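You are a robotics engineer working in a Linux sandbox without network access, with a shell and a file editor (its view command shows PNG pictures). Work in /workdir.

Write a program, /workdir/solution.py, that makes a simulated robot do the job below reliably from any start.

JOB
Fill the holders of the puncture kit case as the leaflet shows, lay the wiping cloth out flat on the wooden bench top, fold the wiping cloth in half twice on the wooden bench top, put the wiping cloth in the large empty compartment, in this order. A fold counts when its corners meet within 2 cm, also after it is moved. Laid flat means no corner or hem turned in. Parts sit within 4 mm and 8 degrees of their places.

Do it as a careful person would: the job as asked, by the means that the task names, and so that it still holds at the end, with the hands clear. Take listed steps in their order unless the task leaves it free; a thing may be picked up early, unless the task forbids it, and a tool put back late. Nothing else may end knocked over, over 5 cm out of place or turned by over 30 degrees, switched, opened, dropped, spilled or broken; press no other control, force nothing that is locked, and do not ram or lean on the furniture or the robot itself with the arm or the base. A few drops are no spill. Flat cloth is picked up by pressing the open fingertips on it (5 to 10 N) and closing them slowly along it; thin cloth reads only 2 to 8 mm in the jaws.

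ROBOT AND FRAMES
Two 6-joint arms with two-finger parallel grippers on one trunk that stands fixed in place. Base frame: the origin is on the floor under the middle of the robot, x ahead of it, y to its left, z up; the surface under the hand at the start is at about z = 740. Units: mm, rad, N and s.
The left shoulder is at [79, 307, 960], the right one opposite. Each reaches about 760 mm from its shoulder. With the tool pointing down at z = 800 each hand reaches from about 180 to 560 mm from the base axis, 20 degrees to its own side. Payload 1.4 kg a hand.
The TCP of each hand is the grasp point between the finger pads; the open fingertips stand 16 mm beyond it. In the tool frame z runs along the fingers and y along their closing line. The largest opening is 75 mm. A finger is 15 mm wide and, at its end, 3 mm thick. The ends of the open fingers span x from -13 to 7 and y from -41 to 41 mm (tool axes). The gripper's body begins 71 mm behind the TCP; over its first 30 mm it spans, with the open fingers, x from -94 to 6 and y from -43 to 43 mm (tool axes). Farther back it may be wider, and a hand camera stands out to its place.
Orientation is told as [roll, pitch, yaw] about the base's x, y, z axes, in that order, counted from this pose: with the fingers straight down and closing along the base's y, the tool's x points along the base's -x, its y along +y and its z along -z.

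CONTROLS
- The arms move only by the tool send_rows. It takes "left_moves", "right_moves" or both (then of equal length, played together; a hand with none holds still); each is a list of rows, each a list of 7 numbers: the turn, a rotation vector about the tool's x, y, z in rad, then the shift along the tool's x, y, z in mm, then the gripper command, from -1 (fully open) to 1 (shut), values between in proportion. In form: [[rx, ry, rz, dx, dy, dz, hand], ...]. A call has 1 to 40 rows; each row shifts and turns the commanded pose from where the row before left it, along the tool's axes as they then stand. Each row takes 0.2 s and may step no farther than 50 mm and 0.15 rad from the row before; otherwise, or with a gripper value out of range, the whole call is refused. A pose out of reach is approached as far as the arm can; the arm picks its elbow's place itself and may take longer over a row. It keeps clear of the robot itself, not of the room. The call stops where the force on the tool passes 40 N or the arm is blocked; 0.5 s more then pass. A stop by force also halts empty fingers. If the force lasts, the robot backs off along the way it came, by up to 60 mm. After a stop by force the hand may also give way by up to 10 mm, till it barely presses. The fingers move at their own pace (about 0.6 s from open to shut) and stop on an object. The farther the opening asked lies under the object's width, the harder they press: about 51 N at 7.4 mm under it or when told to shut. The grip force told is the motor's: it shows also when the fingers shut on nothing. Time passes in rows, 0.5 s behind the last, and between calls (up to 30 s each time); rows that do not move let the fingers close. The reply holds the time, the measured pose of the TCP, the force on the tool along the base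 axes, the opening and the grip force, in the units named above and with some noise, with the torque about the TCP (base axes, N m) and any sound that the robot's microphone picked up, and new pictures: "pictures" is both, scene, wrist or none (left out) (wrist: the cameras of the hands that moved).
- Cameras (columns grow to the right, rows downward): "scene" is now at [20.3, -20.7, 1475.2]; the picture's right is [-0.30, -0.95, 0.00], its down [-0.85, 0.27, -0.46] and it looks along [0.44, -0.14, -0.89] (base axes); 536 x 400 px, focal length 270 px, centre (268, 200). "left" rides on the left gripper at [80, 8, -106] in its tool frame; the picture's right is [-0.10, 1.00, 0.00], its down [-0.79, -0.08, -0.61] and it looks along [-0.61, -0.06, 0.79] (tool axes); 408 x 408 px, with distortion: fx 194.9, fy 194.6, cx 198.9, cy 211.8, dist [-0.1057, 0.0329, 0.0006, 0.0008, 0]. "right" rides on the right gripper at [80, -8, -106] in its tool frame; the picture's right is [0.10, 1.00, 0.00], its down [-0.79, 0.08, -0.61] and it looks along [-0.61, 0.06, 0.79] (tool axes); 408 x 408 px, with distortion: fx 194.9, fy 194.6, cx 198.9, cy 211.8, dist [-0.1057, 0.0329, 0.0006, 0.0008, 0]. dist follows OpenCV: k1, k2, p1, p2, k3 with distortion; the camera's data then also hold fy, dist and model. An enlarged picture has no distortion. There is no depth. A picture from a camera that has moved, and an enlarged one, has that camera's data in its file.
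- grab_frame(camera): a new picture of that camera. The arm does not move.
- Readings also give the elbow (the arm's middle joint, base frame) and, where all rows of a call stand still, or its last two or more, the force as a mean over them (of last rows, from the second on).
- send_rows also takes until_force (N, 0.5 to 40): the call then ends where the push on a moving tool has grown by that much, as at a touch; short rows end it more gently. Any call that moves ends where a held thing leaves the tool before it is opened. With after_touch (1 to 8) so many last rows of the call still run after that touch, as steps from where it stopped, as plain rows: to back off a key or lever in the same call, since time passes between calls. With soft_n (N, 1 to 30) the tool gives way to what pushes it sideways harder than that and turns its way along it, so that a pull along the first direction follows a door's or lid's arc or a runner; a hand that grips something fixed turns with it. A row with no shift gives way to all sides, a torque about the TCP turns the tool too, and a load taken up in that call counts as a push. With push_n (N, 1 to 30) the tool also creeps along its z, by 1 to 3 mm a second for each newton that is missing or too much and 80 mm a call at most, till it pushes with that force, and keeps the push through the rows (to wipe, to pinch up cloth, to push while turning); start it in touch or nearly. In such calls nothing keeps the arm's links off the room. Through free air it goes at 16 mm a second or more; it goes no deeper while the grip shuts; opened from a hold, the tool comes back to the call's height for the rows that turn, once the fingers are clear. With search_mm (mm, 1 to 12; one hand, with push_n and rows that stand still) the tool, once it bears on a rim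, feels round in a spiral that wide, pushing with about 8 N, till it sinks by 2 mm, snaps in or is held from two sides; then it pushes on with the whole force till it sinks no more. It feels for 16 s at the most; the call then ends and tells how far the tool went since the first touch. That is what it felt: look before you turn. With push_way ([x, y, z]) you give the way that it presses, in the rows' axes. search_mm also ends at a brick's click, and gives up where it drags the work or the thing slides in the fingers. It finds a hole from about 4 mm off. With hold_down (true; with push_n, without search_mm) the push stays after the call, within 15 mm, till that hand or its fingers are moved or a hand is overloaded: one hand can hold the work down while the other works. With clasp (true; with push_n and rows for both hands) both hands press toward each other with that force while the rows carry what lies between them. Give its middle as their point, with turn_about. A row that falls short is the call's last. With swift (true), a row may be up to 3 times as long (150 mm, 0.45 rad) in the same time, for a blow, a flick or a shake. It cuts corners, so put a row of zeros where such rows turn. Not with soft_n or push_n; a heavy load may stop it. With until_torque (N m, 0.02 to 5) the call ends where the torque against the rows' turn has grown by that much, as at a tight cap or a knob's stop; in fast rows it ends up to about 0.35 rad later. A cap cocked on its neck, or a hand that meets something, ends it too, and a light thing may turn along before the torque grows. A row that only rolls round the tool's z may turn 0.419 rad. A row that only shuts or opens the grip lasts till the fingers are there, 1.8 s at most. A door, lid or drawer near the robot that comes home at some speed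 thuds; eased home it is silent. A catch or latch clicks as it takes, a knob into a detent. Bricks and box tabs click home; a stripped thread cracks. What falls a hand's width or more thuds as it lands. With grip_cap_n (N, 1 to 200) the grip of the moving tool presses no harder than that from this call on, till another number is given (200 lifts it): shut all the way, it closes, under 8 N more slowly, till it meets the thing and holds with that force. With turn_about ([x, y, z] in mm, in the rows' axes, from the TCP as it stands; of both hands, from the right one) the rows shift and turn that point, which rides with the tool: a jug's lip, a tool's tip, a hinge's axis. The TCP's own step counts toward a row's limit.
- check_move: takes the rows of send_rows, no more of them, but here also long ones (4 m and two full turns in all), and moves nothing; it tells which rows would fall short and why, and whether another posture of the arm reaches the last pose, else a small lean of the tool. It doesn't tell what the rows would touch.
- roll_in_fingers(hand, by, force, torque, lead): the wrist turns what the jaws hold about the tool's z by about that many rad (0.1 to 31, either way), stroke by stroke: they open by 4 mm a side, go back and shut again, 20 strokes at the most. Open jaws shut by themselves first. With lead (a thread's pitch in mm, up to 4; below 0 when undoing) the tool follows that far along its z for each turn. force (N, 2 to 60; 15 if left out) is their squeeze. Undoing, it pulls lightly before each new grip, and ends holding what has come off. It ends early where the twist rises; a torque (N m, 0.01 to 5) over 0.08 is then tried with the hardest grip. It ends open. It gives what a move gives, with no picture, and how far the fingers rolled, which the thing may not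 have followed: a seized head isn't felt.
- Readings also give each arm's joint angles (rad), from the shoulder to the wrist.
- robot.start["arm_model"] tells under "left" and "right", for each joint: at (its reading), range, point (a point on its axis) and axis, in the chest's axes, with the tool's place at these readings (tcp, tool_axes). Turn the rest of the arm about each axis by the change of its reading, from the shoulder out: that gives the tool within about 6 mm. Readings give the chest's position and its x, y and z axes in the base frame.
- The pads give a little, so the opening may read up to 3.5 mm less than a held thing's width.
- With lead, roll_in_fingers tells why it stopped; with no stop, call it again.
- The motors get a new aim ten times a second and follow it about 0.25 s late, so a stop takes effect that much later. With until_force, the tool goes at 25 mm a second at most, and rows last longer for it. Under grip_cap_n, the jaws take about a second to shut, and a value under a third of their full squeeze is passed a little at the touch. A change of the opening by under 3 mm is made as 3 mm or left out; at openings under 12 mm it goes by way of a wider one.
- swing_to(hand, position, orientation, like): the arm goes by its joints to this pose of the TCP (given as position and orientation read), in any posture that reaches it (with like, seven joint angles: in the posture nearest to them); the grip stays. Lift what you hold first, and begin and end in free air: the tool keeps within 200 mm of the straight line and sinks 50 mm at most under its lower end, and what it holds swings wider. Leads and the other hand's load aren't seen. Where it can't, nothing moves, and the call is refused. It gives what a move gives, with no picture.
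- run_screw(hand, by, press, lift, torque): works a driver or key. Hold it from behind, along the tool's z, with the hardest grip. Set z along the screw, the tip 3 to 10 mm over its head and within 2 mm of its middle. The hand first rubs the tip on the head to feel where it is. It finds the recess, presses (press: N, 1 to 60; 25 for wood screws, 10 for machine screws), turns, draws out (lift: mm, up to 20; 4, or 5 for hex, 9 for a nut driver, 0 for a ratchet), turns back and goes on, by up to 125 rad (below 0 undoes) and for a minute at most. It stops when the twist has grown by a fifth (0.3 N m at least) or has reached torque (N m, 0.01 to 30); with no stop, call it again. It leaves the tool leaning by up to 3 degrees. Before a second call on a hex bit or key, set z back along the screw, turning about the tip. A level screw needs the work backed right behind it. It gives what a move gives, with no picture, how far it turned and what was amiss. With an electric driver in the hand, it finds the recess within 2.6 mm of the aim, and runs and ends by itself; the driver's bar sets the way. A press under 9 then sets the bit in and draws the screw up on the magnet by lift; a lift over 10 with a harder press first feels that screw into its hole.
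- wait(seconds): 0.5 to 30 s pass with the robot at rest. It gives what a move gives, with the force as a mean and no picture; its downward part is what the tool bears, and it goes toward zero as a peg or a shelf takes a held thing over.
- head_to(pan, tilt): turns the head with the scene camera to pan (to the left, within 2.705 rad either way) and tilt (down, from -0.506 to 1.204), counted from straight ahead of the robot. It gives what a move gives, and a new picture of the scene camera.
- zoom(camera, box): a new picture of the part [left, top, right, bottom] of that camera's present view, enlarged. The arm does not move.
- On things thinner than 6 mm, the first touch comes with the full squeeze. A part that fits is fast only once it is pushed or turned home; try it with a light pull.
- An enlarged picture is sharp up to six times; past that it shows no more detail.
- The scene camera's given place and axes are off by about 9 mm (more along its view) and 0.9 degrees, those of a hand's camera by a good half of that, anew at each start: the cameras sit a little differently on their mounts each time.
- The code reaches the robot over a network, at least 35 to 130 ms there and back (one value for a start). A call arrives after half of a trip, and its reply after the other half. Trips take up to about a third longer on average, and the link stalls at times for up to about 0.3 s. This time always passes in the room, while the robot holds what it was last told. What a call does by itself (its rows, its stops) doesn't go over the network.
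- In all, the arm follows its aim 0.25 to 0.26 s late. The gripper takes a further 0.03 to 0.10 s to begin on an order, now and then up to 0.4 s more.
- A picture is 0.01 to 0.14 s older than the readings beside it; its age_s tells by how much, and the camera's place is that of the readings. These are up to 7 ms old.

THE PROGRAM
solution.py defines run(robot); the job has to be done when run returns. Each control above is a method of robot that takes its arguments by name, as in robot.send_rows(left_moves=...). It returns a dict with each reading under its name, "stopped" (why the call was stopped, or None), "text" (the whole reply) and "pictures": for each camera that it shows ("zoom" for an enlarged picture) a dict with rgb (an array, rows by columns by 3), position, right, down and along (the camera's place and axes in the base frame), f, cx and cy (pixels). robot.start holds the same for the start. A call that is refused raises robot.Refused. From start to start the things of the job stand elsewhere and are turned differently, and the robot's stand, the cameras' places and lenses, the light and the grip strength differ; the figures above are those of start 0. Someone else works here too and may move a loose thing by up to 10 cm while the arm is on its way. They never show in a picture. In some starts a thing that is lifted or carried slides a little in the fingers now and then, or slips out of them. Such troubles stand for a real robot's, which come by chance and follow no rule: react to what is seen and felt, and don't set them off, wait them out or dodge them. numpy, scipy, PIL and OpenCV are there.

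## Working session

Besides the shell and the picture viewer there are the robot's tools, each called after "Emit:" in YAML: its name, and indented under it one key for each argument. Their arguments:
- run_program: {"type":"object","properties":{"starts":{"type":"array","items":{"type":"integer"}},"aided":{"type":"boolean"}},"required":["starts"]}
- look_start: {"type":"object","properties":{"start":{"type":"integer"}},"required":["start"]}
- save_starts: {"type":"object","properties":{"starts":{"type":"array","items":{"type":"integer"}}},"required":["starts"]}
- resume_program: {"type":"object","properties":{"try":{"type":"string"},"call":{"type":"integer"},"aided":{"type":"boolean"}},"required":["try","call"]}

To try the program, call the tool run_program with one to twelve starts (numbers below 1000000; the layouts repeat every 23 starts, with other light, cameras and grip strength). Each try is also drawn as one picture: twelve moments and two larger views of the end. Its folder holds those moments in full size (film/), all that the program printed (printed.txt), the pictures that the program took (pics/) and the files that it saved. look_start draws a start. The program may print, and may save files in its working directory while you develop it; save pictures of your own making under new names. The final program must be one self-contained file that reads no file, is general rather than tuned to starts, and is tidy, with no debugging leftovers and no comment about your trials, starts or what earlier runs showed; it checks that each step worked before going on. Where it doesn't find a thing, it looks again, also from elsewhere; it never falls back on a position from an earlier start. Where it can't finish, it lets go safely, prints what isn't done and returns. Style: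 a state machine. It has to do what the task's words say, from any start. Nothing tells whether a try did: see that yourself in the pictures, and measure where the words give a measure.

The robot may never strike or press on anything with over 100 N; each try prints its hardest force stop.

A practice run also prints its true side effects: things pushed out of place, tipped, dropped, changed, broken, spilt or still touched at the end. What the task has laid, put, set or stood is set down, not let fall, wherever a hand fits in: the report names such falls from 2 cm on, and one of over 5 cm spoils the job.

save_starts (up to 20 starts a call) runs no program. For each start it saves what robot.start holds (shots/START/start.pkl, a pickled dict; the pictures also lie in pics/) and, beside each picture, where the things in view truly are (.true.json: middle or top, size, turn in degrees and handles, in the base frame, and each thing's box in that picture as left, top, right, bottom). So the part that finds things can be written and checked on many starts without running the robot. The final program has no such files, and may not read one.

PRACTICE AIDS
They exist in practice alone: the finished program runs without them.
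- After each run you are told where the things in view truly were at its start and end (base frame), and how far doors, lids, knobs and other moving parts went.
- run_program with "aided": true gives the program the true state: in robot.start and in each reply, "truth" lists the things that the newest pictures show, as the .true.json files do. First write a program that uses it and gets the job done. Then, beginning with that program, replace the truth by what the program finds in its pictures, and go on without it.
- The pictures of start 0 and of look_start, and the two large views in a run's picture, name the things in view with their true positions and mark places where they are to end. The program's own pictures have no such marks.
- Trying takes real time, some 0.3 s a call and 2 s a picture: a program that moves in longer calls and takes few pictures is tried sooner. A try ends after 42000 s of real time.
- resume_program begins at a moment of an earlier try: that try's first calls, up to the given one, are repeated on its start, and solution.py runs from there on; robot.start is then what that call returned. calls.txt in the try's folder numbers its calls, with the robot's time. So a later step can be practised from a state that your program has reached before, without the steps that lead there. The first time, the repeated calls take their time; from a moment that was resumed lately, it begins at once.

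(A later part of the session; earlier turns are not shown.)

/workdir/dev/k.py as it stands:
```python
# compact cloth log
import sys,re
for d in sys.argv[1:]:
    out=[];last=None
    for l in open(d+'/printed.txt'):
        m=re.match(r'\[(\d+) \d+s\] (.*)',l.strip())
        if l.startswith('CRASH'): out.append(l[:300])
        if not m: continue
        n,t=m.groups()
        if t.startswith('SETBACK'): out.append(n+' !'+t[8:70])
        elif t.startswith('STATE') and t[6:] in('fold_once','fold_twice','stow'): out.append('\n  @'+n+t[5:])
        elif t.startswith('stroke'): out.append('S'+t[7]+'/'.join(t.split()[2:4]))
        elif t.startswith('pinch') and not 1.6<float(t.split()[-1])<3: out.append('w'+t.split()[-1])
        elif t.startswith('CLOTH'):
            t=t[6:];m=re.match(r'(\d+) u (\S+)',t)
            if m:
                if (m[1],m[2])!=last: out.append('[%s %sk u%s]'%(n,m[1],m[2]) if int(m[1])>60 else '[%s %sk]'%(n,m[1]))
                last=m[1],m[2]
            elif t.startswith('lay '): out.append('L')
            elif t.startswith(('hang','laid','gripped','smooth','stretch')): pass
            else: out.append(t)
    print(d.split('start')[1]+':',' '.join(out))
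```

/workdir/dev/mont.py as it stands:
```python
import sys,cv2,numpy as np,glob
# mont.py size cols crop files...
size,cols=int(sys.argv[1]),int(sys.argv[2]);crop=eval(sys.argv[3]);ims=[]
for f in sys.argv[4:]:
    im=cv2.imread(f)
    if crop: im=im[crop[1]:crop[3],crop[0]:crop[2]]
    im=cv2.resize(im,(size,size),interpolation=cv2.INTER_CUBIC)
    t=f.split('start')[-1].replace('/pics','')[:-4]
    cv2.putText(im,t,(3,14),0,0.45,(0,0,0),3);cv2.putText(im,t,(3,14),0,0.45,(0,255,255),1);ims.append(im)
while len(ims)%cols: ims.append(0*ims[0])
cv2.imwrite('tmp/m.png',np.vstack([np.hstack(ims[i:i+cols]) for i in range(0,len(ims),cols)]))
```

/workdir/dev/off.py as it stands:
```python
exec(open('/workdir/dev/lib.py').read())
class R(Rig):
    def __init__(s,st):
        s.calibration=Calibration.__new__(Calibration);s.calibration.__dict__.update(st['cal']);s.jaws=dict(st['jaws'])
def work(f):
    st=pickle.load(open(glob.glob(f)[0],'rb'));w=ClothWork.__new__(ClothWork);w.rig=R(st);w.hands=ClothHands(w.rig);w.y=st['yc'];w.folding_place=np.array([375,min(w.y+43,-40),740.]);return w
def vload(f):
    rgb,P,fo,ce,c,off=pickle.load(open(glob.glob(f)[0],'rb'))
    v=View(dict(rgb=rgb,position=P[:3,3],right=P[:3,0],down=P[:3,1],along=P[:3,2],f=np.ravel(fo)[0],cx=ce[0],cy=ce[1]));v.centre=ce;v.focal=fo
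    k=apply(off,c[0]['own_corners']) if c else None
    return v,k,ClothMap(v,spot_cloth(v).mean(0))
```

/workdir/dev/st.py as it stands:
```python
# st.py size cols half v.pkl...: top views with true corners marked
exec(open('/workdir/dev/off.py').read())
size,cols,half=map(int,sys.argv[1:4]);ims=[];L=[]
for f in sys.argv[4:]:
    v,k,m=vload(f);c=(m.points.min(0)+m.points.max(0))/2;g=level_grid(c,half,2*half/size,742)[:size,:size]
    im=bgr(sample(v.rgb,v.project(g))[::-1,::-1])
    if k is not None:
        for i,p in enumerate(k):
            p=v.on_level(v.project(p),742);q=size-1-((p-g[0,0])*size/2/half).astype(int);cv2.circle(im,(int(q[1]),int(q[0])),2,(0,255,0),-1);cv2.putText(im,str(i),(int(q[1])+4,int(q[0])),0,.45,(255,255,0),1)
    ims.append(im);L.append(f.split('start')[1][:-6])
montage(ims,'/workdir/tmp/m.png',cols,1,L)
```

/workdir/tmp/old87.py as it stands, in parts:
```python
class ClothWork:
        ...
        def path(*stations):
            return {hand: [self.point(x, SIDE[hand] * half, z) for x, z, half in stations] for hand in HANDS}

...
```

Emit:
run_program:
  starts: [2,5,6,11,13,14,18,19,20,22]
  aided: true

```text
start 2: the program ran to its end; ended at 364 s after 264 calls; force stops 0; side effects: none; picture: runs/086_start2/film.png
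truly, at the start (base frame, mm): puncture kit case middle [339.0, -52.0, 751.0], turned -91.0 degrees; tyre lever middle [395.0, 105.0, 755.0], turned -90.0 degrees; tyre lever middle [330.0, 153.0, 755.0], turned -90.0 degrees; gas cartridge middle [330.0, 197.0, 760.0], turned -90.0 degrees; gas cartridge middle [284.0, 100.0, 760.0], turned -61.0 degrees; patch tin middle [349.0, 258.0, 760.0], turned -45.0 degrees; spoke key middle [248.0, 238.0, 757.0], turned 10.0 degrees; glue bottle middle [182.0, 129.0, 775.0], turned -170.0 degrees; wiping cloth middle [555.0, 296.0, 757.0], its own corners [[578.0, 324.0, 744.0], [626.0, 273.0, 741.0], [494.0, 244.0, 741.0], [462.0, 387.0, 739.0]], 27% lying open; wooden bench top top [540.0, -250.0, 740.0], turned -90.0 degrees; large empty compartment top [435.0, -54.0, 744.0], turned -91.0 degrees; puncture parts board middle [270.0, 175.0, 746.0], turned -90.0 degrees
truly, at the end (base frame, mm): puncture kit case middle [398.0, -472.0, 751.0], turned -92.0 degrees; tyre lever middle [396.0, 99.0, 755.0], turned -100.0 degrees; tyre lever middle [330.0, 153.0, 755.0], turned -90.0 degrees; gas cartridge middle [330.0, 197.0, 760.0], turned -90.0 degrees; gas cartridge middle [284.0, 100.0, 760.0], turned -61.0 degrees; patch tin middle [349.0, 258.0, 760.0], turned -45.0 degrees; spoke key middle [248.0, 238.0, 757.0], turned 10.0 degrees; glue bottle middle [182.0, 129.0, 775.0], turned -170.0 degrees; wiping cloth middle [505.0, -465.0, 748.0], its own corners [[450.0, -388.0, 747.0], [452.0, -400.0, 757.0], [459.0, -395.0, 759.0], [452.0, -387.0, 745.0]], 26% lying open; wooden bench top top [540.0, -250.0, 740.0], turned -90.0 degrees; large empty compartment top [493.0, -475.0, 744.0], turned -92.0 degrees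; puncture parts board middle [270.0, 175.0, 746.0], turned -90.0 degrees

start 5: the program ran to its end; ended at 297 s after 223 calls; force stops 0; side effects: none; picture: runs/086_start5/film.png
truly, at the start (base frame, mm): puncture kit case middle [438.0, -147.0, 751.0], turned -87.0 degrees; tyre lever middle [327.0, 201.0, 755.0], turned -78.0 degrees; tyre lever middle [369.0, 103.0, 755.0], turned -94.0 degrees; gas cartridge middle [371.0, 147.0, 760.0], turned -94.0 degrees; gas cartridge middle [366.0, 57.0, 760.0], turned -94.0 degrees; patch tin middle [254.0, 51.0, 760.0], turned -81.0 degrees; spoke key middle [264.0, 117.0, 757.0], turned 52.0 degrees; glue bottle middle [227.0, 219.0, 775.0], turned 13.0 degrees; wiping cloth middle [609.0, 244.0, 756.0], its own corners [[634.0, 284.0, 741.0], [673.0, 223.0, 741.0], [537.0, 170.0, 741.0], [514.0, 338.0, 734.0]], 28% lying open; wooden bench top top [590.0, -300.0, 740.0], turned -90.0 degrees; large empty compartment top [533.0, -142.0, 744.0], turned -87.0 degrees; puncture parts board middle [310.0, 129.0, 746.0], turned -94.0 degrees
truly, at the end (base frame, mm): puncture kit case middle [409.0, -529.0, 751.0], turned -87.0 degrees; tyre lever middle [327.0, 201.0, 755.0], turned -78.0 degrees; tyre lever middle [369.0, 103.0, 755.0], turned -94.0 degrees; gas cartridge middle [371.0, 147.0, 760.0], turned -94.0 degrees; gas cartridge middle [366.0, 57.0, 760.0], turned -94.0 degrees; patch tin middle [254.0, 51.0, 760.0], turned -81.0 degrees; spoke key middle [264.0, 117.0, 757.0], turned 52.0 degrees; glue bottle middle [227.0, 219.0, 775.0], turned 13.0 degrees; wiping cloth middle [524.0, -513.0, 748.0], its own corners [[465.0, -436.0, 748.0], [465.0, -446.0, 758.0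], [472.0, -444.0, 754.0], [469.0, -436.0, 745.0]], 27% lying open; wooden bench top top [590.0, -300.0, 740.0], turned -90.0 degrees; large empty compartment top [505.0, -524.0, 744.0], turned -87.0 degrees; puncture parts board middle [310.0, 129.0, 746.0], turned -94.0 degrees

start 6: the program ran to its end; ended at 348 s after 254 calls; force stops 0; side effects: none; picture: runs/086_start6/film.png
truly, at the start (base frame, mm): puncture kit case middle [453.0, -196.0, 751.0], turned -105.0 degrees; tyre lever middle [475.0, 170.0, 754.0], turned -110.0 degrees; tyre lever middle [439.0, 48.0, 755.0], turned -89.0 degrees; gas cartridge middle [438.0, 92.0, 760.0], turned -89.0 degrees; gas cartridge middle [484.0, -6.0, 760.0], turned -105.0 degrees; patch tin middle [310.0, 6.0, 760.0], turned -89.0 degrees; spoke key middle [308.0, 76.0, 757.0], turned -89.0 degrees; glue bottle middle [342.0, 152.0, 775.0], turned -35.0 degrees; wiping cloth middle [689.0, 132.0, 756.0], its own corners [[745.0, 161.0, 741.0], [758.0, 89.0, 741.0], [627.0, 53.0, 743.0], [675.0, 258.0, 741.0]], 32% lying open; large empty compartment top [546.0, -220.0, 744.0], turned -105.0 degrees; torch middle [489.0, 644.0, 970.0], turned 1.0 degrees; puncture parts board middle [378.0, 69.0, 746.0], turned -89.0 degrees
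truly, at the end (base frame, mm): puncture kit case middle [411.0, -612.0, 751.0], turned -104.0 degrees; tyre lever middle [475.0, 170.0, 754.0], turned -110.0 degrees; tyre lever middle [439.0, 48.0, 755.0], turned -89.0 degrees; gas cartridge middle [438.0, 92.0, 760.0], turned -89.0 degrees; gas cartridge middle [484.0, -6.0, 760.0], turned -105.0 degrees; patch tin middle [310.0, 6.0, 760.0], turned -89.0 degrees; spoke key middle [308.0, 76.0, 757.0], turned -89.0 degrees; glue bottle middle [342.0, 152.0, 775.0], turned -35.0 degrees; wiping cloth middle [526.0, -630.0, 748.0], its own corners [[488.0, -541.0, 747.0], [480.0, -553.0, 756.0], [488.0, -552.0, 753.0], [494.0, -541.0, 745.0]], 26% lying open; wooden bench top top [640.0, -350.0, 740.0], turned -90.0 degrees; large empty compartment top [504.0, -635.0, 744.0], turned -104.0 degrees

start 11: the program ran to its end; ended at 318 s after 229 calls; force stops 0; side effects: none; picture: runs/086_start11/film.png
truly, at the start (base frame, mm): puncture kit case middle [453.0, -28.0, 751.0], turned -99.0 degrees; tyre lever middle [367.0, 325.0, 754.0], turned -34.0 degrees; tyre lever middle [385.0, 202.0, 755.0], turned -93.0 degrees; gas cartridge middle [387.0, 245.0, 760.0], turned -93.0 degrees; gas cartridge middle [383.0, 155.0, 760.0], turned -93.0 degrees; patch tin middle [268.0, 177.0, 760.0], turned 42.0 degrees; spoke key middle [289.0, 240.0, 757.0], turned 93.0 degrees; glue bottle middle [291.0, 293.0, 775.0], turned -9.0 degrees; wiping cloth middle [601.0, 311.0, 757.0], its own corners [[632.0, 347.0, 745.0], [666.0, 295.0, 741.0], [518.0, 282.0, 741.0], [532.0, 416.0, 741.0]], 28% lying open; wooden bench top top [590.0, -200.0, 740.0], turned -90.0 degrees; large empty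 compartment top [547.0, -44.0, 744.0], turned -99.0 degrees; puncture parts board middle [326.0, 226.0, 746.0], turned -93.0 degrees
truly, at the end (base frame, mm): puncture kit case middle [395.0, -432.0, 751.0], turned -99.0 degrees; tyre lever middle [367.0, 325.0, 754.0], turned -34.0 degrees; tyre lever middle [385.0, 202.0, 755.0], turned -93.0 degrees; gas cartridge middle [387.0, 245.0, 760.0], turned -93.0 degrees; gas cartridge middle [383.0, 155.0, 760.0], turned -93.0 degrees; patch tin middle [268.0, 177.0, 760.0], turned 42.0 degrees; spoke key middle [289.0, 240.0, 757.0], turned 93.0 degrees; glue bottle middle [291.0, 293.0, 775.0], turned -9.0 degrees; wiping cloth middle [492.0, -430.0, 748.0], its own corners [[457.0, -345.0, 757.0], [457.0, -359.0, 759.0], [467.0, -349.0, 756.0], [458.0, -345.0, 753.0]], 26% lying open; wooden bench top top [590.0, -200.0, 740.0], turned -90.0 degrees; large empty compartment top [490.0, -448.0, 744.0], turned -99.0 degrees; puncture parts board middle [326.0, 226.0, 746.0], turned -93.0 degrees

start 13: the program ran to its end; ended at 301 s after 213 calls; force stops 0; side effects: none; picture: runs/086_start13/film.png
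truly, at the start (base frame, mm): puncture kit case middle [459.0, -105.0, 751.0], turned -79.0 degrees; tyre lever middle [478.0, 270.0, 755.0], turned 139.0 degrees; tyre lever middle [447.0, 151.0, 755.0], turned -80.0 degrees; gas cartridge middle [439.0, 194.0, 760.0], turned -80.0 degrees; gas cartridge middle [454.0, 105.0, 760.0], turned -80.0 degrees; patch tin middle [352.0, 98.0, 760.0], turned -52.0 degrees; spoke key middle [321.0, 170.0, 757.0], turned -160.0 degrees; glue bottle middle [317.0, 236.0, 775.0], turned -124.0 degrees; wiping cloth middle [710.0, 244.0, 755.0], its own corners [[736.0, 271.0, 747.0], [775.0, 217.0, 741.0], [625.0, 151.0, 741.0], [617.0, 343.0, 741.0]], 32% lying open; wooden bench top top [640.0, -250.0, 740.0], turned -90.0 degrees; large empty compartment top [553.0, -87.0, 744.0], turned -79.0 degrees; puncture parts board middle [384.0, 162.0, 746.0], turned -80.0 degrees
truly, at the end (base frame, mm): puncture kit case middle [414.0, -525.0, 751.0], turned -79.0 degrees; tyre lever middle [478.0, 270.0, 755.0], turned 139.0 degrees; tyre lever middle [447.0, 151.0, 755.0], turned -80.0 degrees; gas cartridge middle [439.0, 194.0, 760.0], turned -80.0 degrees; gas cartridge middle [454.0, 105.0, 760.0], turned -80.0 degrees; patch tin middle [352.0, 98.0, 760.0], turned -52.0 degrees; spoke key middle [321.0, 170.0, 757.0], turned -160.0 degrees; glue bottle middle [317.0, 236.0, 775.0], turned -124.0 degrees; wiping cloth middle [519.0, -495.0, 749.0], its own corners [[460.0, -418.0, 748.0], [459.0, -430.0, 755.0], [448.0, -441.0, 756.0], [467.0, -416.0, 746.0]], 27% lying open; wooden bench top top [640.0, -250.0, 740.0], turned -90.0 degrees; large empty compartment top [508.0, -506.0, 744.0], turned -79.0 degrees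; puncture parts board middle [384.0, 162.0, 746.0], turned -80.0 degrees

start 14: the program ran to its end; ended at 282 s after 205 calls; force stops 0; side effects: none; picture: runs/086_start14/film.png
truly, at the start (base frame, mm): puncture kit case middle [474.0, -106.0, 751.0], turned -79.0 degrees; tyre lever middle [464.0, 243.0, 755.0], turned -94.0 degrees; tyre lever middle [458.0, 154.0, 755.0], turned -94.0 degrees; gas cartridge middle [427.0, 200.0, 760.0], turned 79.0 degrees; gas cartridge middle [455.0, 108.0, 760.0], turned -94.0 degrees; patch tin middle [362.0, 126.0, 760.0], turned 83.0 degrees; spoke key middle [330.0, 193.0, 757.0], turned -94.0 degrees; glue bottle middle [318.0, 270.0, 775.0], turned 12.0 degrees; wiping cloth middle [653.0, 198.0, 759.0], its own corners [[687.0, 237.0, 744.0], [715.0, 177.0, 741.0], [569.0, 144.0, 741.0], [565.0, 292.0, 741.0]], 27% lying open; wooden bench top top [640.0, -250.0, 740.0], turned -90.0 degrees; large empty compartment top [568.0, -87.0, 744.0], turned -79.0 degrees; puncture parts board middle [399.0, 179.0, 746.0], turned -94.0 degrees
truly, at the end (base frame, mm): puncture kit case middle [416.0, -501.0, 751.0], turned -77.0 degrees; tyre lever middle [458.0, 154.0, 755.0], turned -94.0 degrees; gas cartridge middle [427.0, 200.0, 760.0], turned 79.0 degrees; gas cartridge middle [455.0, 108.0, 760.0], turned -94.0 degrees; patch tin middle [362.0, 126.0, 760.0], turned 83.0 degrees; spoke key middle [330.0, 193.0, 757.0], turned -94.0 degrees; glue bottle middle [318.0, 270.0, 775.0], turned 12.0 degrees; wiping cloth middle [475.0, -92.0, 742.0], its own corners [[585.0, 71.0, 742.0], [629.0, -193.0, 741.0], [371.0, -240.0, 760.0], [315.0, 11.0, 742.0]], 98% lying open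; wooden bench top top [640.0, -250.0, 740.0], turned -90.0 degrees; large empty compartment top [509.0, -480.0, 744.0], turned -77.0 degrees; puncture parts board middle [399.0, 179.0, 746.0], turned -94.0 degrees

start 18: the program ran to its end; ended at 436 s after 307 calls; force stops 0; side effects: none; picture: runs/086_start18/film.png
truly, at the start (base frame, mm): puncture kit case middle [446.0, -235.0, 751.0], turned 96.0 degrees; tyre lever middle [417.0, 121.0, 751.0], turned -80.0 degrees; tyre lever middle [401.0, -4.0, 755.0], turned -90.0 degrees; gas cartridge middle [401.0, 40.0, 760.0], turned -90.0 degrees; gas cartridge middle [416.0, -50.0, 760.0], turned -89.0 degrees; patch tin middle [280.0, -66.0, 760.0], turned 153.0 degrees; spoke key middle [314.0, 18.0, 757.0], turned -87.0 degrees; glue bottle middle [291.0, 154.0, 753.0], turned 1.0 degrees; wiping cloth middle [609.0, 126.0, 755.0], its own corners [[681.0, 136.0, 741.0], [662.0, 65.0, 741.0], [499.0, 109.0, 743.0], [626.0, 236.0, 727.0]], 30% lying open; wooden bench top top [590.0, -400.0, 740.0], turned -90.0 degrees; large empty compartment top [350.0, -246.0, 744.0], turned 96.0 degrees; puncture parts board middle [341.0, 18.0, 746.0], turned -90.0 degrees
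truly, at the end (base frame, mm): puncture kit case middle [421.0, -644.0, 751.0], turned 98.0 degrees; tyre lever middle [417.0, 121.0, 751.0], turned -80.0 degrees; tyre lever middle [401.0, -4.0, 755.0], turned -90.0 degrees; gas cartridge middle [401.0, 40.0, 760.0], turned -90.0 degrees; gas cartridge middle [416.0, -50.0, 760.0], turned -89.0 degrees; patch tin middle [280.0, -66.0, 760.0], turned 153.0 degrees; spoke key middle [314.0, 18.0, 757.0], turned -87.0 degrees; glue bottle middle [291.0, 154.0, 753.0], turned 1.0 degrees; wiping cloth middle [327.0, -651.0, 749.0], its own corners [[370.0, -567.0, 747.0], [371.0, -570.0, 754.0], [371.0, -580.0, 761.0], [368.0, -568.0, 745.0]], 26% lying open; wooden bench top top [590.0, -400.0, 740.0], turned -90.0 degrees

start 19: the program ran to its end; ended at 307 s after 210 calls; force stops 0; side effects: none; picture: runs/086_start19/film.png
truly, at the start (base frame, mm): puncture kit case middle [405.0, -140.0, 751.0], turned -102.0 degrees; tyre lever middle [398.0, 185.0, 755.0], turned -89.0 degrees; tyre lever middle [399.0, 95.0, 755.0], turned -89.0 degrees; gas cartridge middle [398.0, 139.0, 760.0], turned -89.0 degrees; gas cartridge middle [399.0, 49.0, 760.0], turned -89.0 degrees; patch tin middle [279.0, 52.0, 760.0], turned 15.0 degrees; spoke key middle [268.0, 125.0, 757.0], turned -89.0 degrees; glue bottle middle [298.0, 195.0, 775.0], turned -83.0 degrees; wiping cloth middle [598.0, 155.0, 759.0], its own corners [[633.0, 175.0, 741.0], [656.0, 104.0, 741.0], [521.0, 88.0, 744.0], [564.0, 282.0, 741.0]], 30% lying open; wooden bench top top [590.0, -300.0, 740.0], turned -90.0 degrees; large empty compartment top [499.0, -160.0, 744.0], turned -102.0 degrees; puncture parts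 board middle [339.0, 117.0, 746.0], turned -89.0 degrees
truly, at the end (base frame, mm): puncture kit case middle [394.0, -559.0, 751.0], turned -102.0 degrees; tyre lever middle [398.0, 185.0, 755.0], turned -89.0 degrees; tyre lever middle [399.0, 95.0, 755.0], turned -89.0 degrees; gas cartridge middle [398.0, 139.0, 760.0], turned -89.0 degrees; gas cartridge middle [399.0, 49.0, 760.0], turned -89.0 degrees; patch tin middle [279.0, 52.0, 760.0], turned 15.0 degrees; spoke key middle [268.0, 125.0, 757.0], turned -89.0 degrees; glue bottle middle [298.0, 195.0, 775.0], turned -83.0 degrees; wiping cloth middle [504.0, -569.0, 748.0], its own corners [[466.0, -483.0, 747.0], [468.0, -490.0, 757.0], [476.0, -485.0, 753.0], [469.0, -482.0, 745.0]], 26% lying open; wooden bench top top [590.0, -300.0, 740.0], turned -90.0 degrees; large empty compartment top [488.0, -580.0, 744.0], turned -102.0 degrees; puncture parts board middle [339.0, 117.0, 746.0], turned -89.0 degrees

start 20: the program ran to its end; ended at 293 s after 210 calls; force stops 0; side effects: none; picture: runs/086_start20/film.png
truly, at the start (base frame, mm): puncture kit case middle [338.0, -192.0, 751.0], turned -77.0 degrees; tyre lever middle [321.0, 177.0, 754.0], turned 158.0 degrees; tyre lever middle [251.0, 43.0, 755.0], turned -3.0 degrees; gas cartridge middle [320.0, 98.0, 760.0], turned -88.0 degrees; gas cartridge middle [358.0, 24.0, 760.0], turned 68.0 degrees; patch tin middle [193.0, 10.0, 760.0], turned -88.0 degrees; spoke key middle [245.0, 138.0, 757.0], turned -81.0 degrees; glue bottle middle [196.0, 158.0, 775.0], turned 34.0 degrees; wiping cloth middle [505.0, 158.0, 756.0], its own corners [[556.0, 178.0, 741.0], [587.0, 119.0, 741.0], [395.0, 121.0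, 742.0], [466.0, 283.0, 741.0]], 30% lying open; wooden bench top top [540.0, -350.0, 740.0], turned -90.0 degrees; large empty compartment top [431.0, -170.0, 744.0], turned -77.0 degrees; puncture parts board middle [260.0, 74.0, 746.0], turned -88.0 degrees
truly, at the end (base frame, mm): puncture kit case middle [401.0, -590.0, 751.0], turned -75.0 degrees; tyre lever middle [321.0, 177.0, 754.0], turned 158.0 degrees; tyre lever middle [251.0, 43.0, 755.0], turned -3.0 degrees; gas cartridge middle [320.0, 98.0, 760.0], turned -88.0 degrees; gas cartridge middle [358.0, 24.0, 760.0], turned 68.0 degrees; patch tin middle [193.0, 10.0, 760.0], turned -88.0 degrees; spoke key middle [245.0, 138.0, 757.0], turned -81.0 degrees; glue bottle middle [196.0, 158.0, 775.0], turned 34.0 degrees; wiping cloth middle [528.0, -559.0, 750.0], its own corners [[456.0, -498.0, 747.0], [455.0, -503.0, 749.0], [464.0, -498.0, 753.0], [464.0, -494.0, 745.0]], 24% lying open; wooden bench top top [540.0, -350.0, 740.0], turned -90.0 degrees; large empty compartment top [494.0, -566.0, 744.0], turned -75.0 degrees

start 22: the program ran to its end; ended at 281 s after 210 calls; force stops 0; side effects: none; picture: runs/086_start22/film.png
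truly, at the start (base frame, mm): puncture kit case middle [432.0, 53.0, 751.0], turned -95.0 degrees; tyre lever middle [376.0, 385.0, 755.0], turned -91.0 degrees; tyre lever middle [374.0, 295.0, 755.0], turned -91.0 degrees; gas cartridge middle [375.0, 338.0, 760.0], turned -91.0 degrees; gas cartridge middle [373.0, 248.0, 760.0], turned -91.0 degrees; patch tin middle [268.0, 251.0, 760.0], turned -46.0 degrees; spoke key middle [236.0, 325.0, 757.0], turned -61.0 degrees; glue bottle middle [286.0, 395.0, 775.0], turned -111.0 degrees; wiping cloth middle [595.0, 408.0, 756.0], its own corners [[633.0, 449.0, 741.0], [672.0, 394.0, 741.0], [527.0, 317.0, 741.0], [534.0, 515.0, 741.0]], 30% lying open; wooden bench top top [590.0, -100.0, 740.0], turned -90.0 degrees; large empty compartment top [528.0, 44.0, 744.0], turned -95.0 degrees; puncture parts board middle [314.0, 318.0, 746.0], turned -91.0 degrees
truly, at the end (base frame, mm): puncture kit case middle [403.0, -386.0, 751.0], turned -95.0 degrees; tyre lever middle [376.0, 385.0, 755.0], turned -91.0 degrees; tyre lever middle [374.0, 295.0, 755.0], turned -91.0 degrees; gas cartridge middle [375.0, 338.0, 760.0], turned -91.0 degrees; gas cartridge middle [373.0, 248.0, 760.0], turned -91.0 degrees; patch tin middle [268.0, 251.0, 760.0], turned -46.0 degrees; spoke key middle [236.0, 325.0, 757.0], turned -61.0 degrees; glue bottle middle [286.0, 395.0, 775.0], turned -111.0 degrees; wiping cloth middle [514.0, -382.0, 748.0], its own corners [[470.0, -295.0, 748.0], [466.0, -306.0, 755.0], [477.0, -307.0, 756.0], [475.0, -295.0, 745.0]], 27% lying open; wooden bench top top [590.0, -100.0, 740.0], turned -90.0 degrees; large empty compartment top [499.0, -393.0, 744.0], turned -95.0 degrees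; puncture parts board middle [314.0, 318.0, 746.0], turned -91.0 degrees
```

```bash
cd /workdir && python3 dev/k.py runs/086* && python3 dev/st.py 180 9 190 $(for d in runs/086*; do ls $d/*_v.pkl | tail -n +3; done)
```

```text
11: [57 23k] Sl8/9 [71 48k] Sr9/9 [86 49k] Sr6/6 [101 58k] Sb2/2 [122 68k u3.6] Sb2/2 [144 74k u1.2] 
  @144 fold_once [147 74k u1.3] 
  @180 fold_twice [184 38k] pairs 9 -6 0|-4 2 -3 
  @203 stow [207 19k] gap 14 3 1 3|-8 -2 12|5 -1 10|1 1 1 w7.8 [228 19k] gap 15 -3 5 17|-3 -9 19|7 0 16|-2 5 13
13: [57 26k] Sl6/9 [73 53k] Sr9/9 [87 56k] Sr6/6 [101 63k u5.6] 106 !the cloth is not where it was seen Sb2/2 [131 74k u0.7] 
  @131 fold_once [134 74k u0.6] 
  @166 fold_twice [170 37k] pairs -12 -21 -1|-2 -7 -2 w3.0 
  @189 stow [193 19k] gap 35 6 -5 2|2 3 10|-13 15 12|5 -13 1 w7.2 [212 18k] gap 32 2 8 8|0 -4 15|-11 -15 16|9 10 6
14: [57 21k] Sl5/9 [71 40k] Sr9/9 [85 41k] Sr6/6 [100 57k] Sb2/2 [120 69k u2.5] Sb2/2 [141 70k u1.8] 145 !the cloth is not where it was seen Sb2/2 [170 71k u1.8] Sr2/2 [188 73k u1.4] 191 !the cloth is not where it was seen Sl2/2
18: [57 22k] Sr9/9 [72 39k] Sr6/6 [85 50k] L [116 55k] Sb2/2 [136 56k] L L w3.5 w3.9 [167 50k] L [198 66k u2.9] Sr6/6 [213 73k u1.4] Sr2/2 [227 73k u1.3] 
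  @227 fold_once 
  @260 fold_twice [264 37k] pairs -4 -3 -11|-11 0 -2 
  @283 stow [287 19k] gap 17 2 1 3|4 2 8|3 -2 14|-8 0 1 w7.4 [306 5k] gap 20 0 4 7|1 1 14|1 -9 21|-2 3 5
19: [57 24k] Sr9/9 [74 45k] Sr6/6 [88 57k] Sb2/2 [109 69k u3.5] Sb2/2 [129 74k u1.1] 
  @129 fold_once 
  @163 fold_twice [167 38k] pairs 2 -7 -2|1 1 -5 
  @186 stow [190 20k] gap 17 -6 1 2|2 0 10|8 1 13|-3 -1 1 w8.3 [209 15k] gap 14 -4 2 7|-2 -5 17|6 0 13|-1 3 5
2: [57 21k] Sl8/9 [71 50k] Sr9/9 [85 53k] Sr6/6 [99 56k] Sb2/2 [120 73k u1.6] Sb2/2 [141 74k u1.3] Sl2/2 [155 74k u1.6] Sl2/2 [169 74k u2.0] Sr2/2 [183 75k u1.2] 
  @183 fold_once 
  @218 fold_twice [222 38k] pairs 4 -6 -5|-2 1 -3 
  @241 stow [245 19k] gap 15 2 1 3|-5 0 12|3 -2 16|1 0 1 w8.6 [263 19k] gap 17 -3 5 7|-1 -7 17|6 -3 19|-1 6 5
20: [57 22k] Sr9/9 [72 45k] Sr6/6 [87 57k] Sb2/2 [107 71k u2.2] Sb2/2 [129 74k u1.1] 
  @129 fold_once [132 74k u1.0] 
  @163 fold_twice [167 37k] pairs -9 -14 -1|0 -9 -2 
  @186 stow [190 19k] gap 12 0 3 2|-3 5 5|3 -1 8|-1 -7 1 w8.4 [209 14k] gap 13 -4 0 7|-5 -5 9|4 0 13|4 4 5
22: [57 23k] Sl9/9 [71 50k] Sr6/6 [85 59k] Sb2/2 [105 72k u2.0] Sb2/2 [125 74k u0.8] 
  @125 fold_once 
  @163 fold_twice [167 38k] pairs -3 -9 -2|-1 -7 -4 
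  @186 stow [190 18k] gap 13 2 1 3|-4 2 8|0 4 10|1 -6 1 w3.4 [209 20k] gap 17 -2 6 8|-6 -5 15|5 -6 16|3 6 5
5: [57 20k] Sl7/9 [71 44k] Sr9/9 [85 47k] Sr6/6 [99 59k] Sb2/2 [119 73k u1.6] Sb2/2 [143 74k u0.6] 
  @143 fold_once 
  @176 fold_twice [180 38k] pairs 1 -7 -2|-3 -3 -3 
  @199 stow [203 19k] gap 14 0 -1 3|-1 2 9|3 3 12|-2 -4 1 w8.5 [222 18k] gap 16 -3 5 8|-3 -5 18|4 -4 14|1 4 5
6: [57 25k] Sl4/9 [72 45k] Sr9/9 [87 49k] Sr6/6 [102 59k] Sb2/2 [124 71k u2.5] Sb2/2 [149 72k u1.7] Sb2/2 [172 74k u0.9] 
  @172 fold_once [175 74k u0.8] 
  @207 fold_twice [211 38k] pairs 2 -6 -2|-4 -4 -4 
  @230 stow [234 19k] gap 17 3 -2 2|-3 2 8|1 6 12|0 -7 1 w8.1 [253 12k] gap 21 1 6 7|-8 -6 16|0 -5 13|7 6 5
```

View /workdir/tmp/m.png

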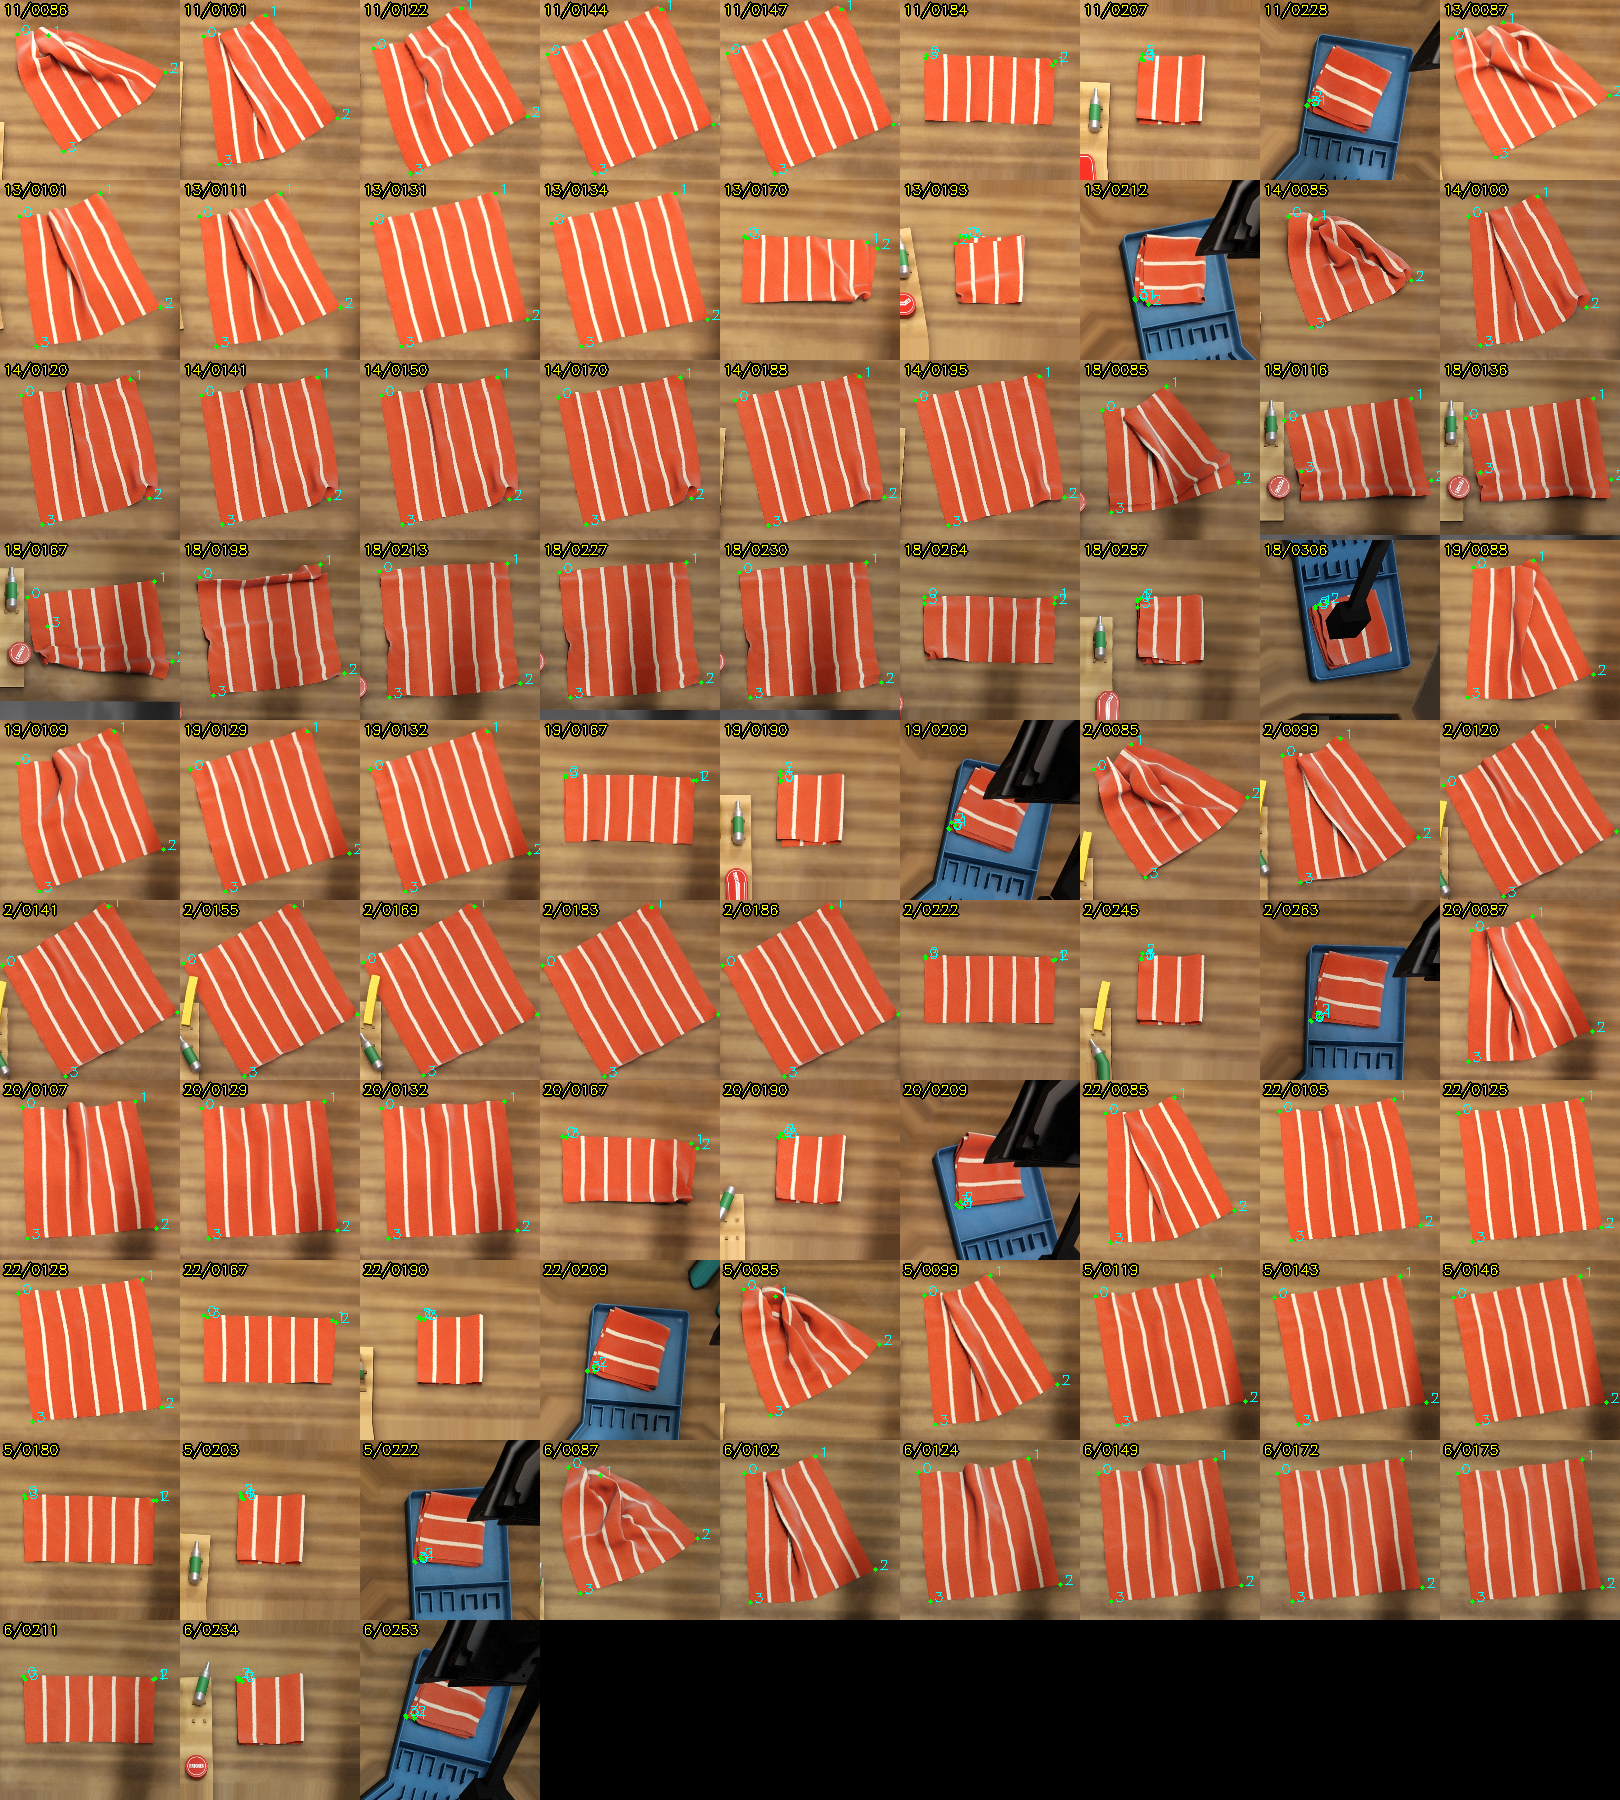

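```bash
cd /workdir; cp -r src tmp/src_086; for s in 13 20 5; do awk '/STATE fold_once/,/STATE fold_twice/' runs/086_start$s/printed.txt | grep 'shift_in\|pinch\|hang\|laid\|NOTE' | cut -c1-110; done; grep -h 'shift_in\|SETBACK\|stretch' runs/086_start14/printed.txt | cut -c1-80 | tail -22; python3 dev/mont.py 230 7 None $(python3 - <<'E'
import glob,os
for s,a,b in((13,131,182),(20,129,179),(5,143,192),(14,100,141)):
    f=[f for f in sorted(glob.glob('runs/086_start%d/*hand.jpg'%s)) if a<int(os.path.basename(f)[:4])<b];print(*(f+f[-1:]*7)[:7])
E
)
```

```text
[139 199s] shift_in [-1.09  1.59 -0.06 -2.23] 0.56
[140 199s] shift_in [-1.89  0.04  0.55 -2.32] 0.55
[147 208s] NOTE send_rows stopped in row 7 (right hand): the held thing left the tool; the commanded pose is n
[149 210s] pinch left -1.34 0.16 2.3
[149 210s] pinch right -1.34 0.0 2.3
[154 216s] CLOTH hang pairs -2 -21 12|-22 -8 -2
[156 220s] CLOTH laid pairs -11 -22 -1|-2 -7 -3
[137 183s] shift_in [-1.53  5.08  0.15 -2.63] 0.62
[138 183s] shift_in [ 0.25  0.2   0.39 -2.34] 0.66
[146 202s] pinch left -1.51 0.32 1.9
[146 202s] pinch right -1.51 0.0 2.4
[151 207s] CLOTH hang pairs 0 -12 9|-22 -8 -9
[153 211s] CLOTH laid pairs -7 -15 0|1 -10 -2
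[151 197s] shift_in [-0.69  2.05 -0.22 -1.95] 0.44
[152 197s] shift_in [ 1.63  0.93  0.05 -1.74] 0.59
[159 211s] pinch left -1.39 0.16 2.0
[159 211s] pinch right -1.39 0.0 2.1
[164 217s] CLOTH hang pairs -4 -12 -2|-49 -12 -5
[166 221s] CLOTH laid pairs 0 -6 -2|-3 -3 -3
[60 85s] shift_in [-3.55 -0.37 -0.16  1.33] 2.39
[74 107s] shift_in [-1.98 -1.99  0.05 -0.33] 0.31
[88 128s] shift_in [-2.   -1.55 -0.04 -2.32] 0.54
[100 143s] CLOTH stretch [104, 76, 83, 61, 25]
[104 152s] shift_in [-3.76  3.34 -0.15  2.  ] 0.91
[105 152s] shift_in [ 2.19 -1.03  0.55 -0.53] 1.45
[120 171s] CLOTH stretch [29, 22, 21, 14, 12]
[124 180s] shift_in [-3.26  4.08 -0.08  1.33] 1.19
[125 180s] shift_in [ 0.44 -1.54  1.01  2.34] 1.28
[141 198s] CLOTH stretch [17, 15, 16, 11, 12]
[145 206s] shift_in [-3.91  2.65 -0.1   1.31] 12.74
[145 206s] SETBACK the cloth is not where it was seen
[150 214s] CLOTH stretch [17, 18, 14, 11, 13]
[154 222s] shift_in [ 0.45  3.   -0.11 -3.3 ] 1.0
[155 222s] shift_in [ 0.52 -2.51  0.85  0.44] 0.66
[170 239s] CLOTH stretch [7, 6, 6, 4, 10]
[174 245s] shift_in [-0.29 -0.8   0.09 -1.89] 0.31
[188 260s] CLOTH stretch [1, 2, 2, 6, 14]
[191 265s] shift_in [-0.62  4.35  0.26 -3.4 ] 28.24
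[191 265s] SETBACK the cloth is not where it was seen
[195 270s] CLOTH stretch [1, 2, 5, 6, 14]
[198 275s] shift_in [-6.26  2.12  0.15 -0.99] 2.28
```

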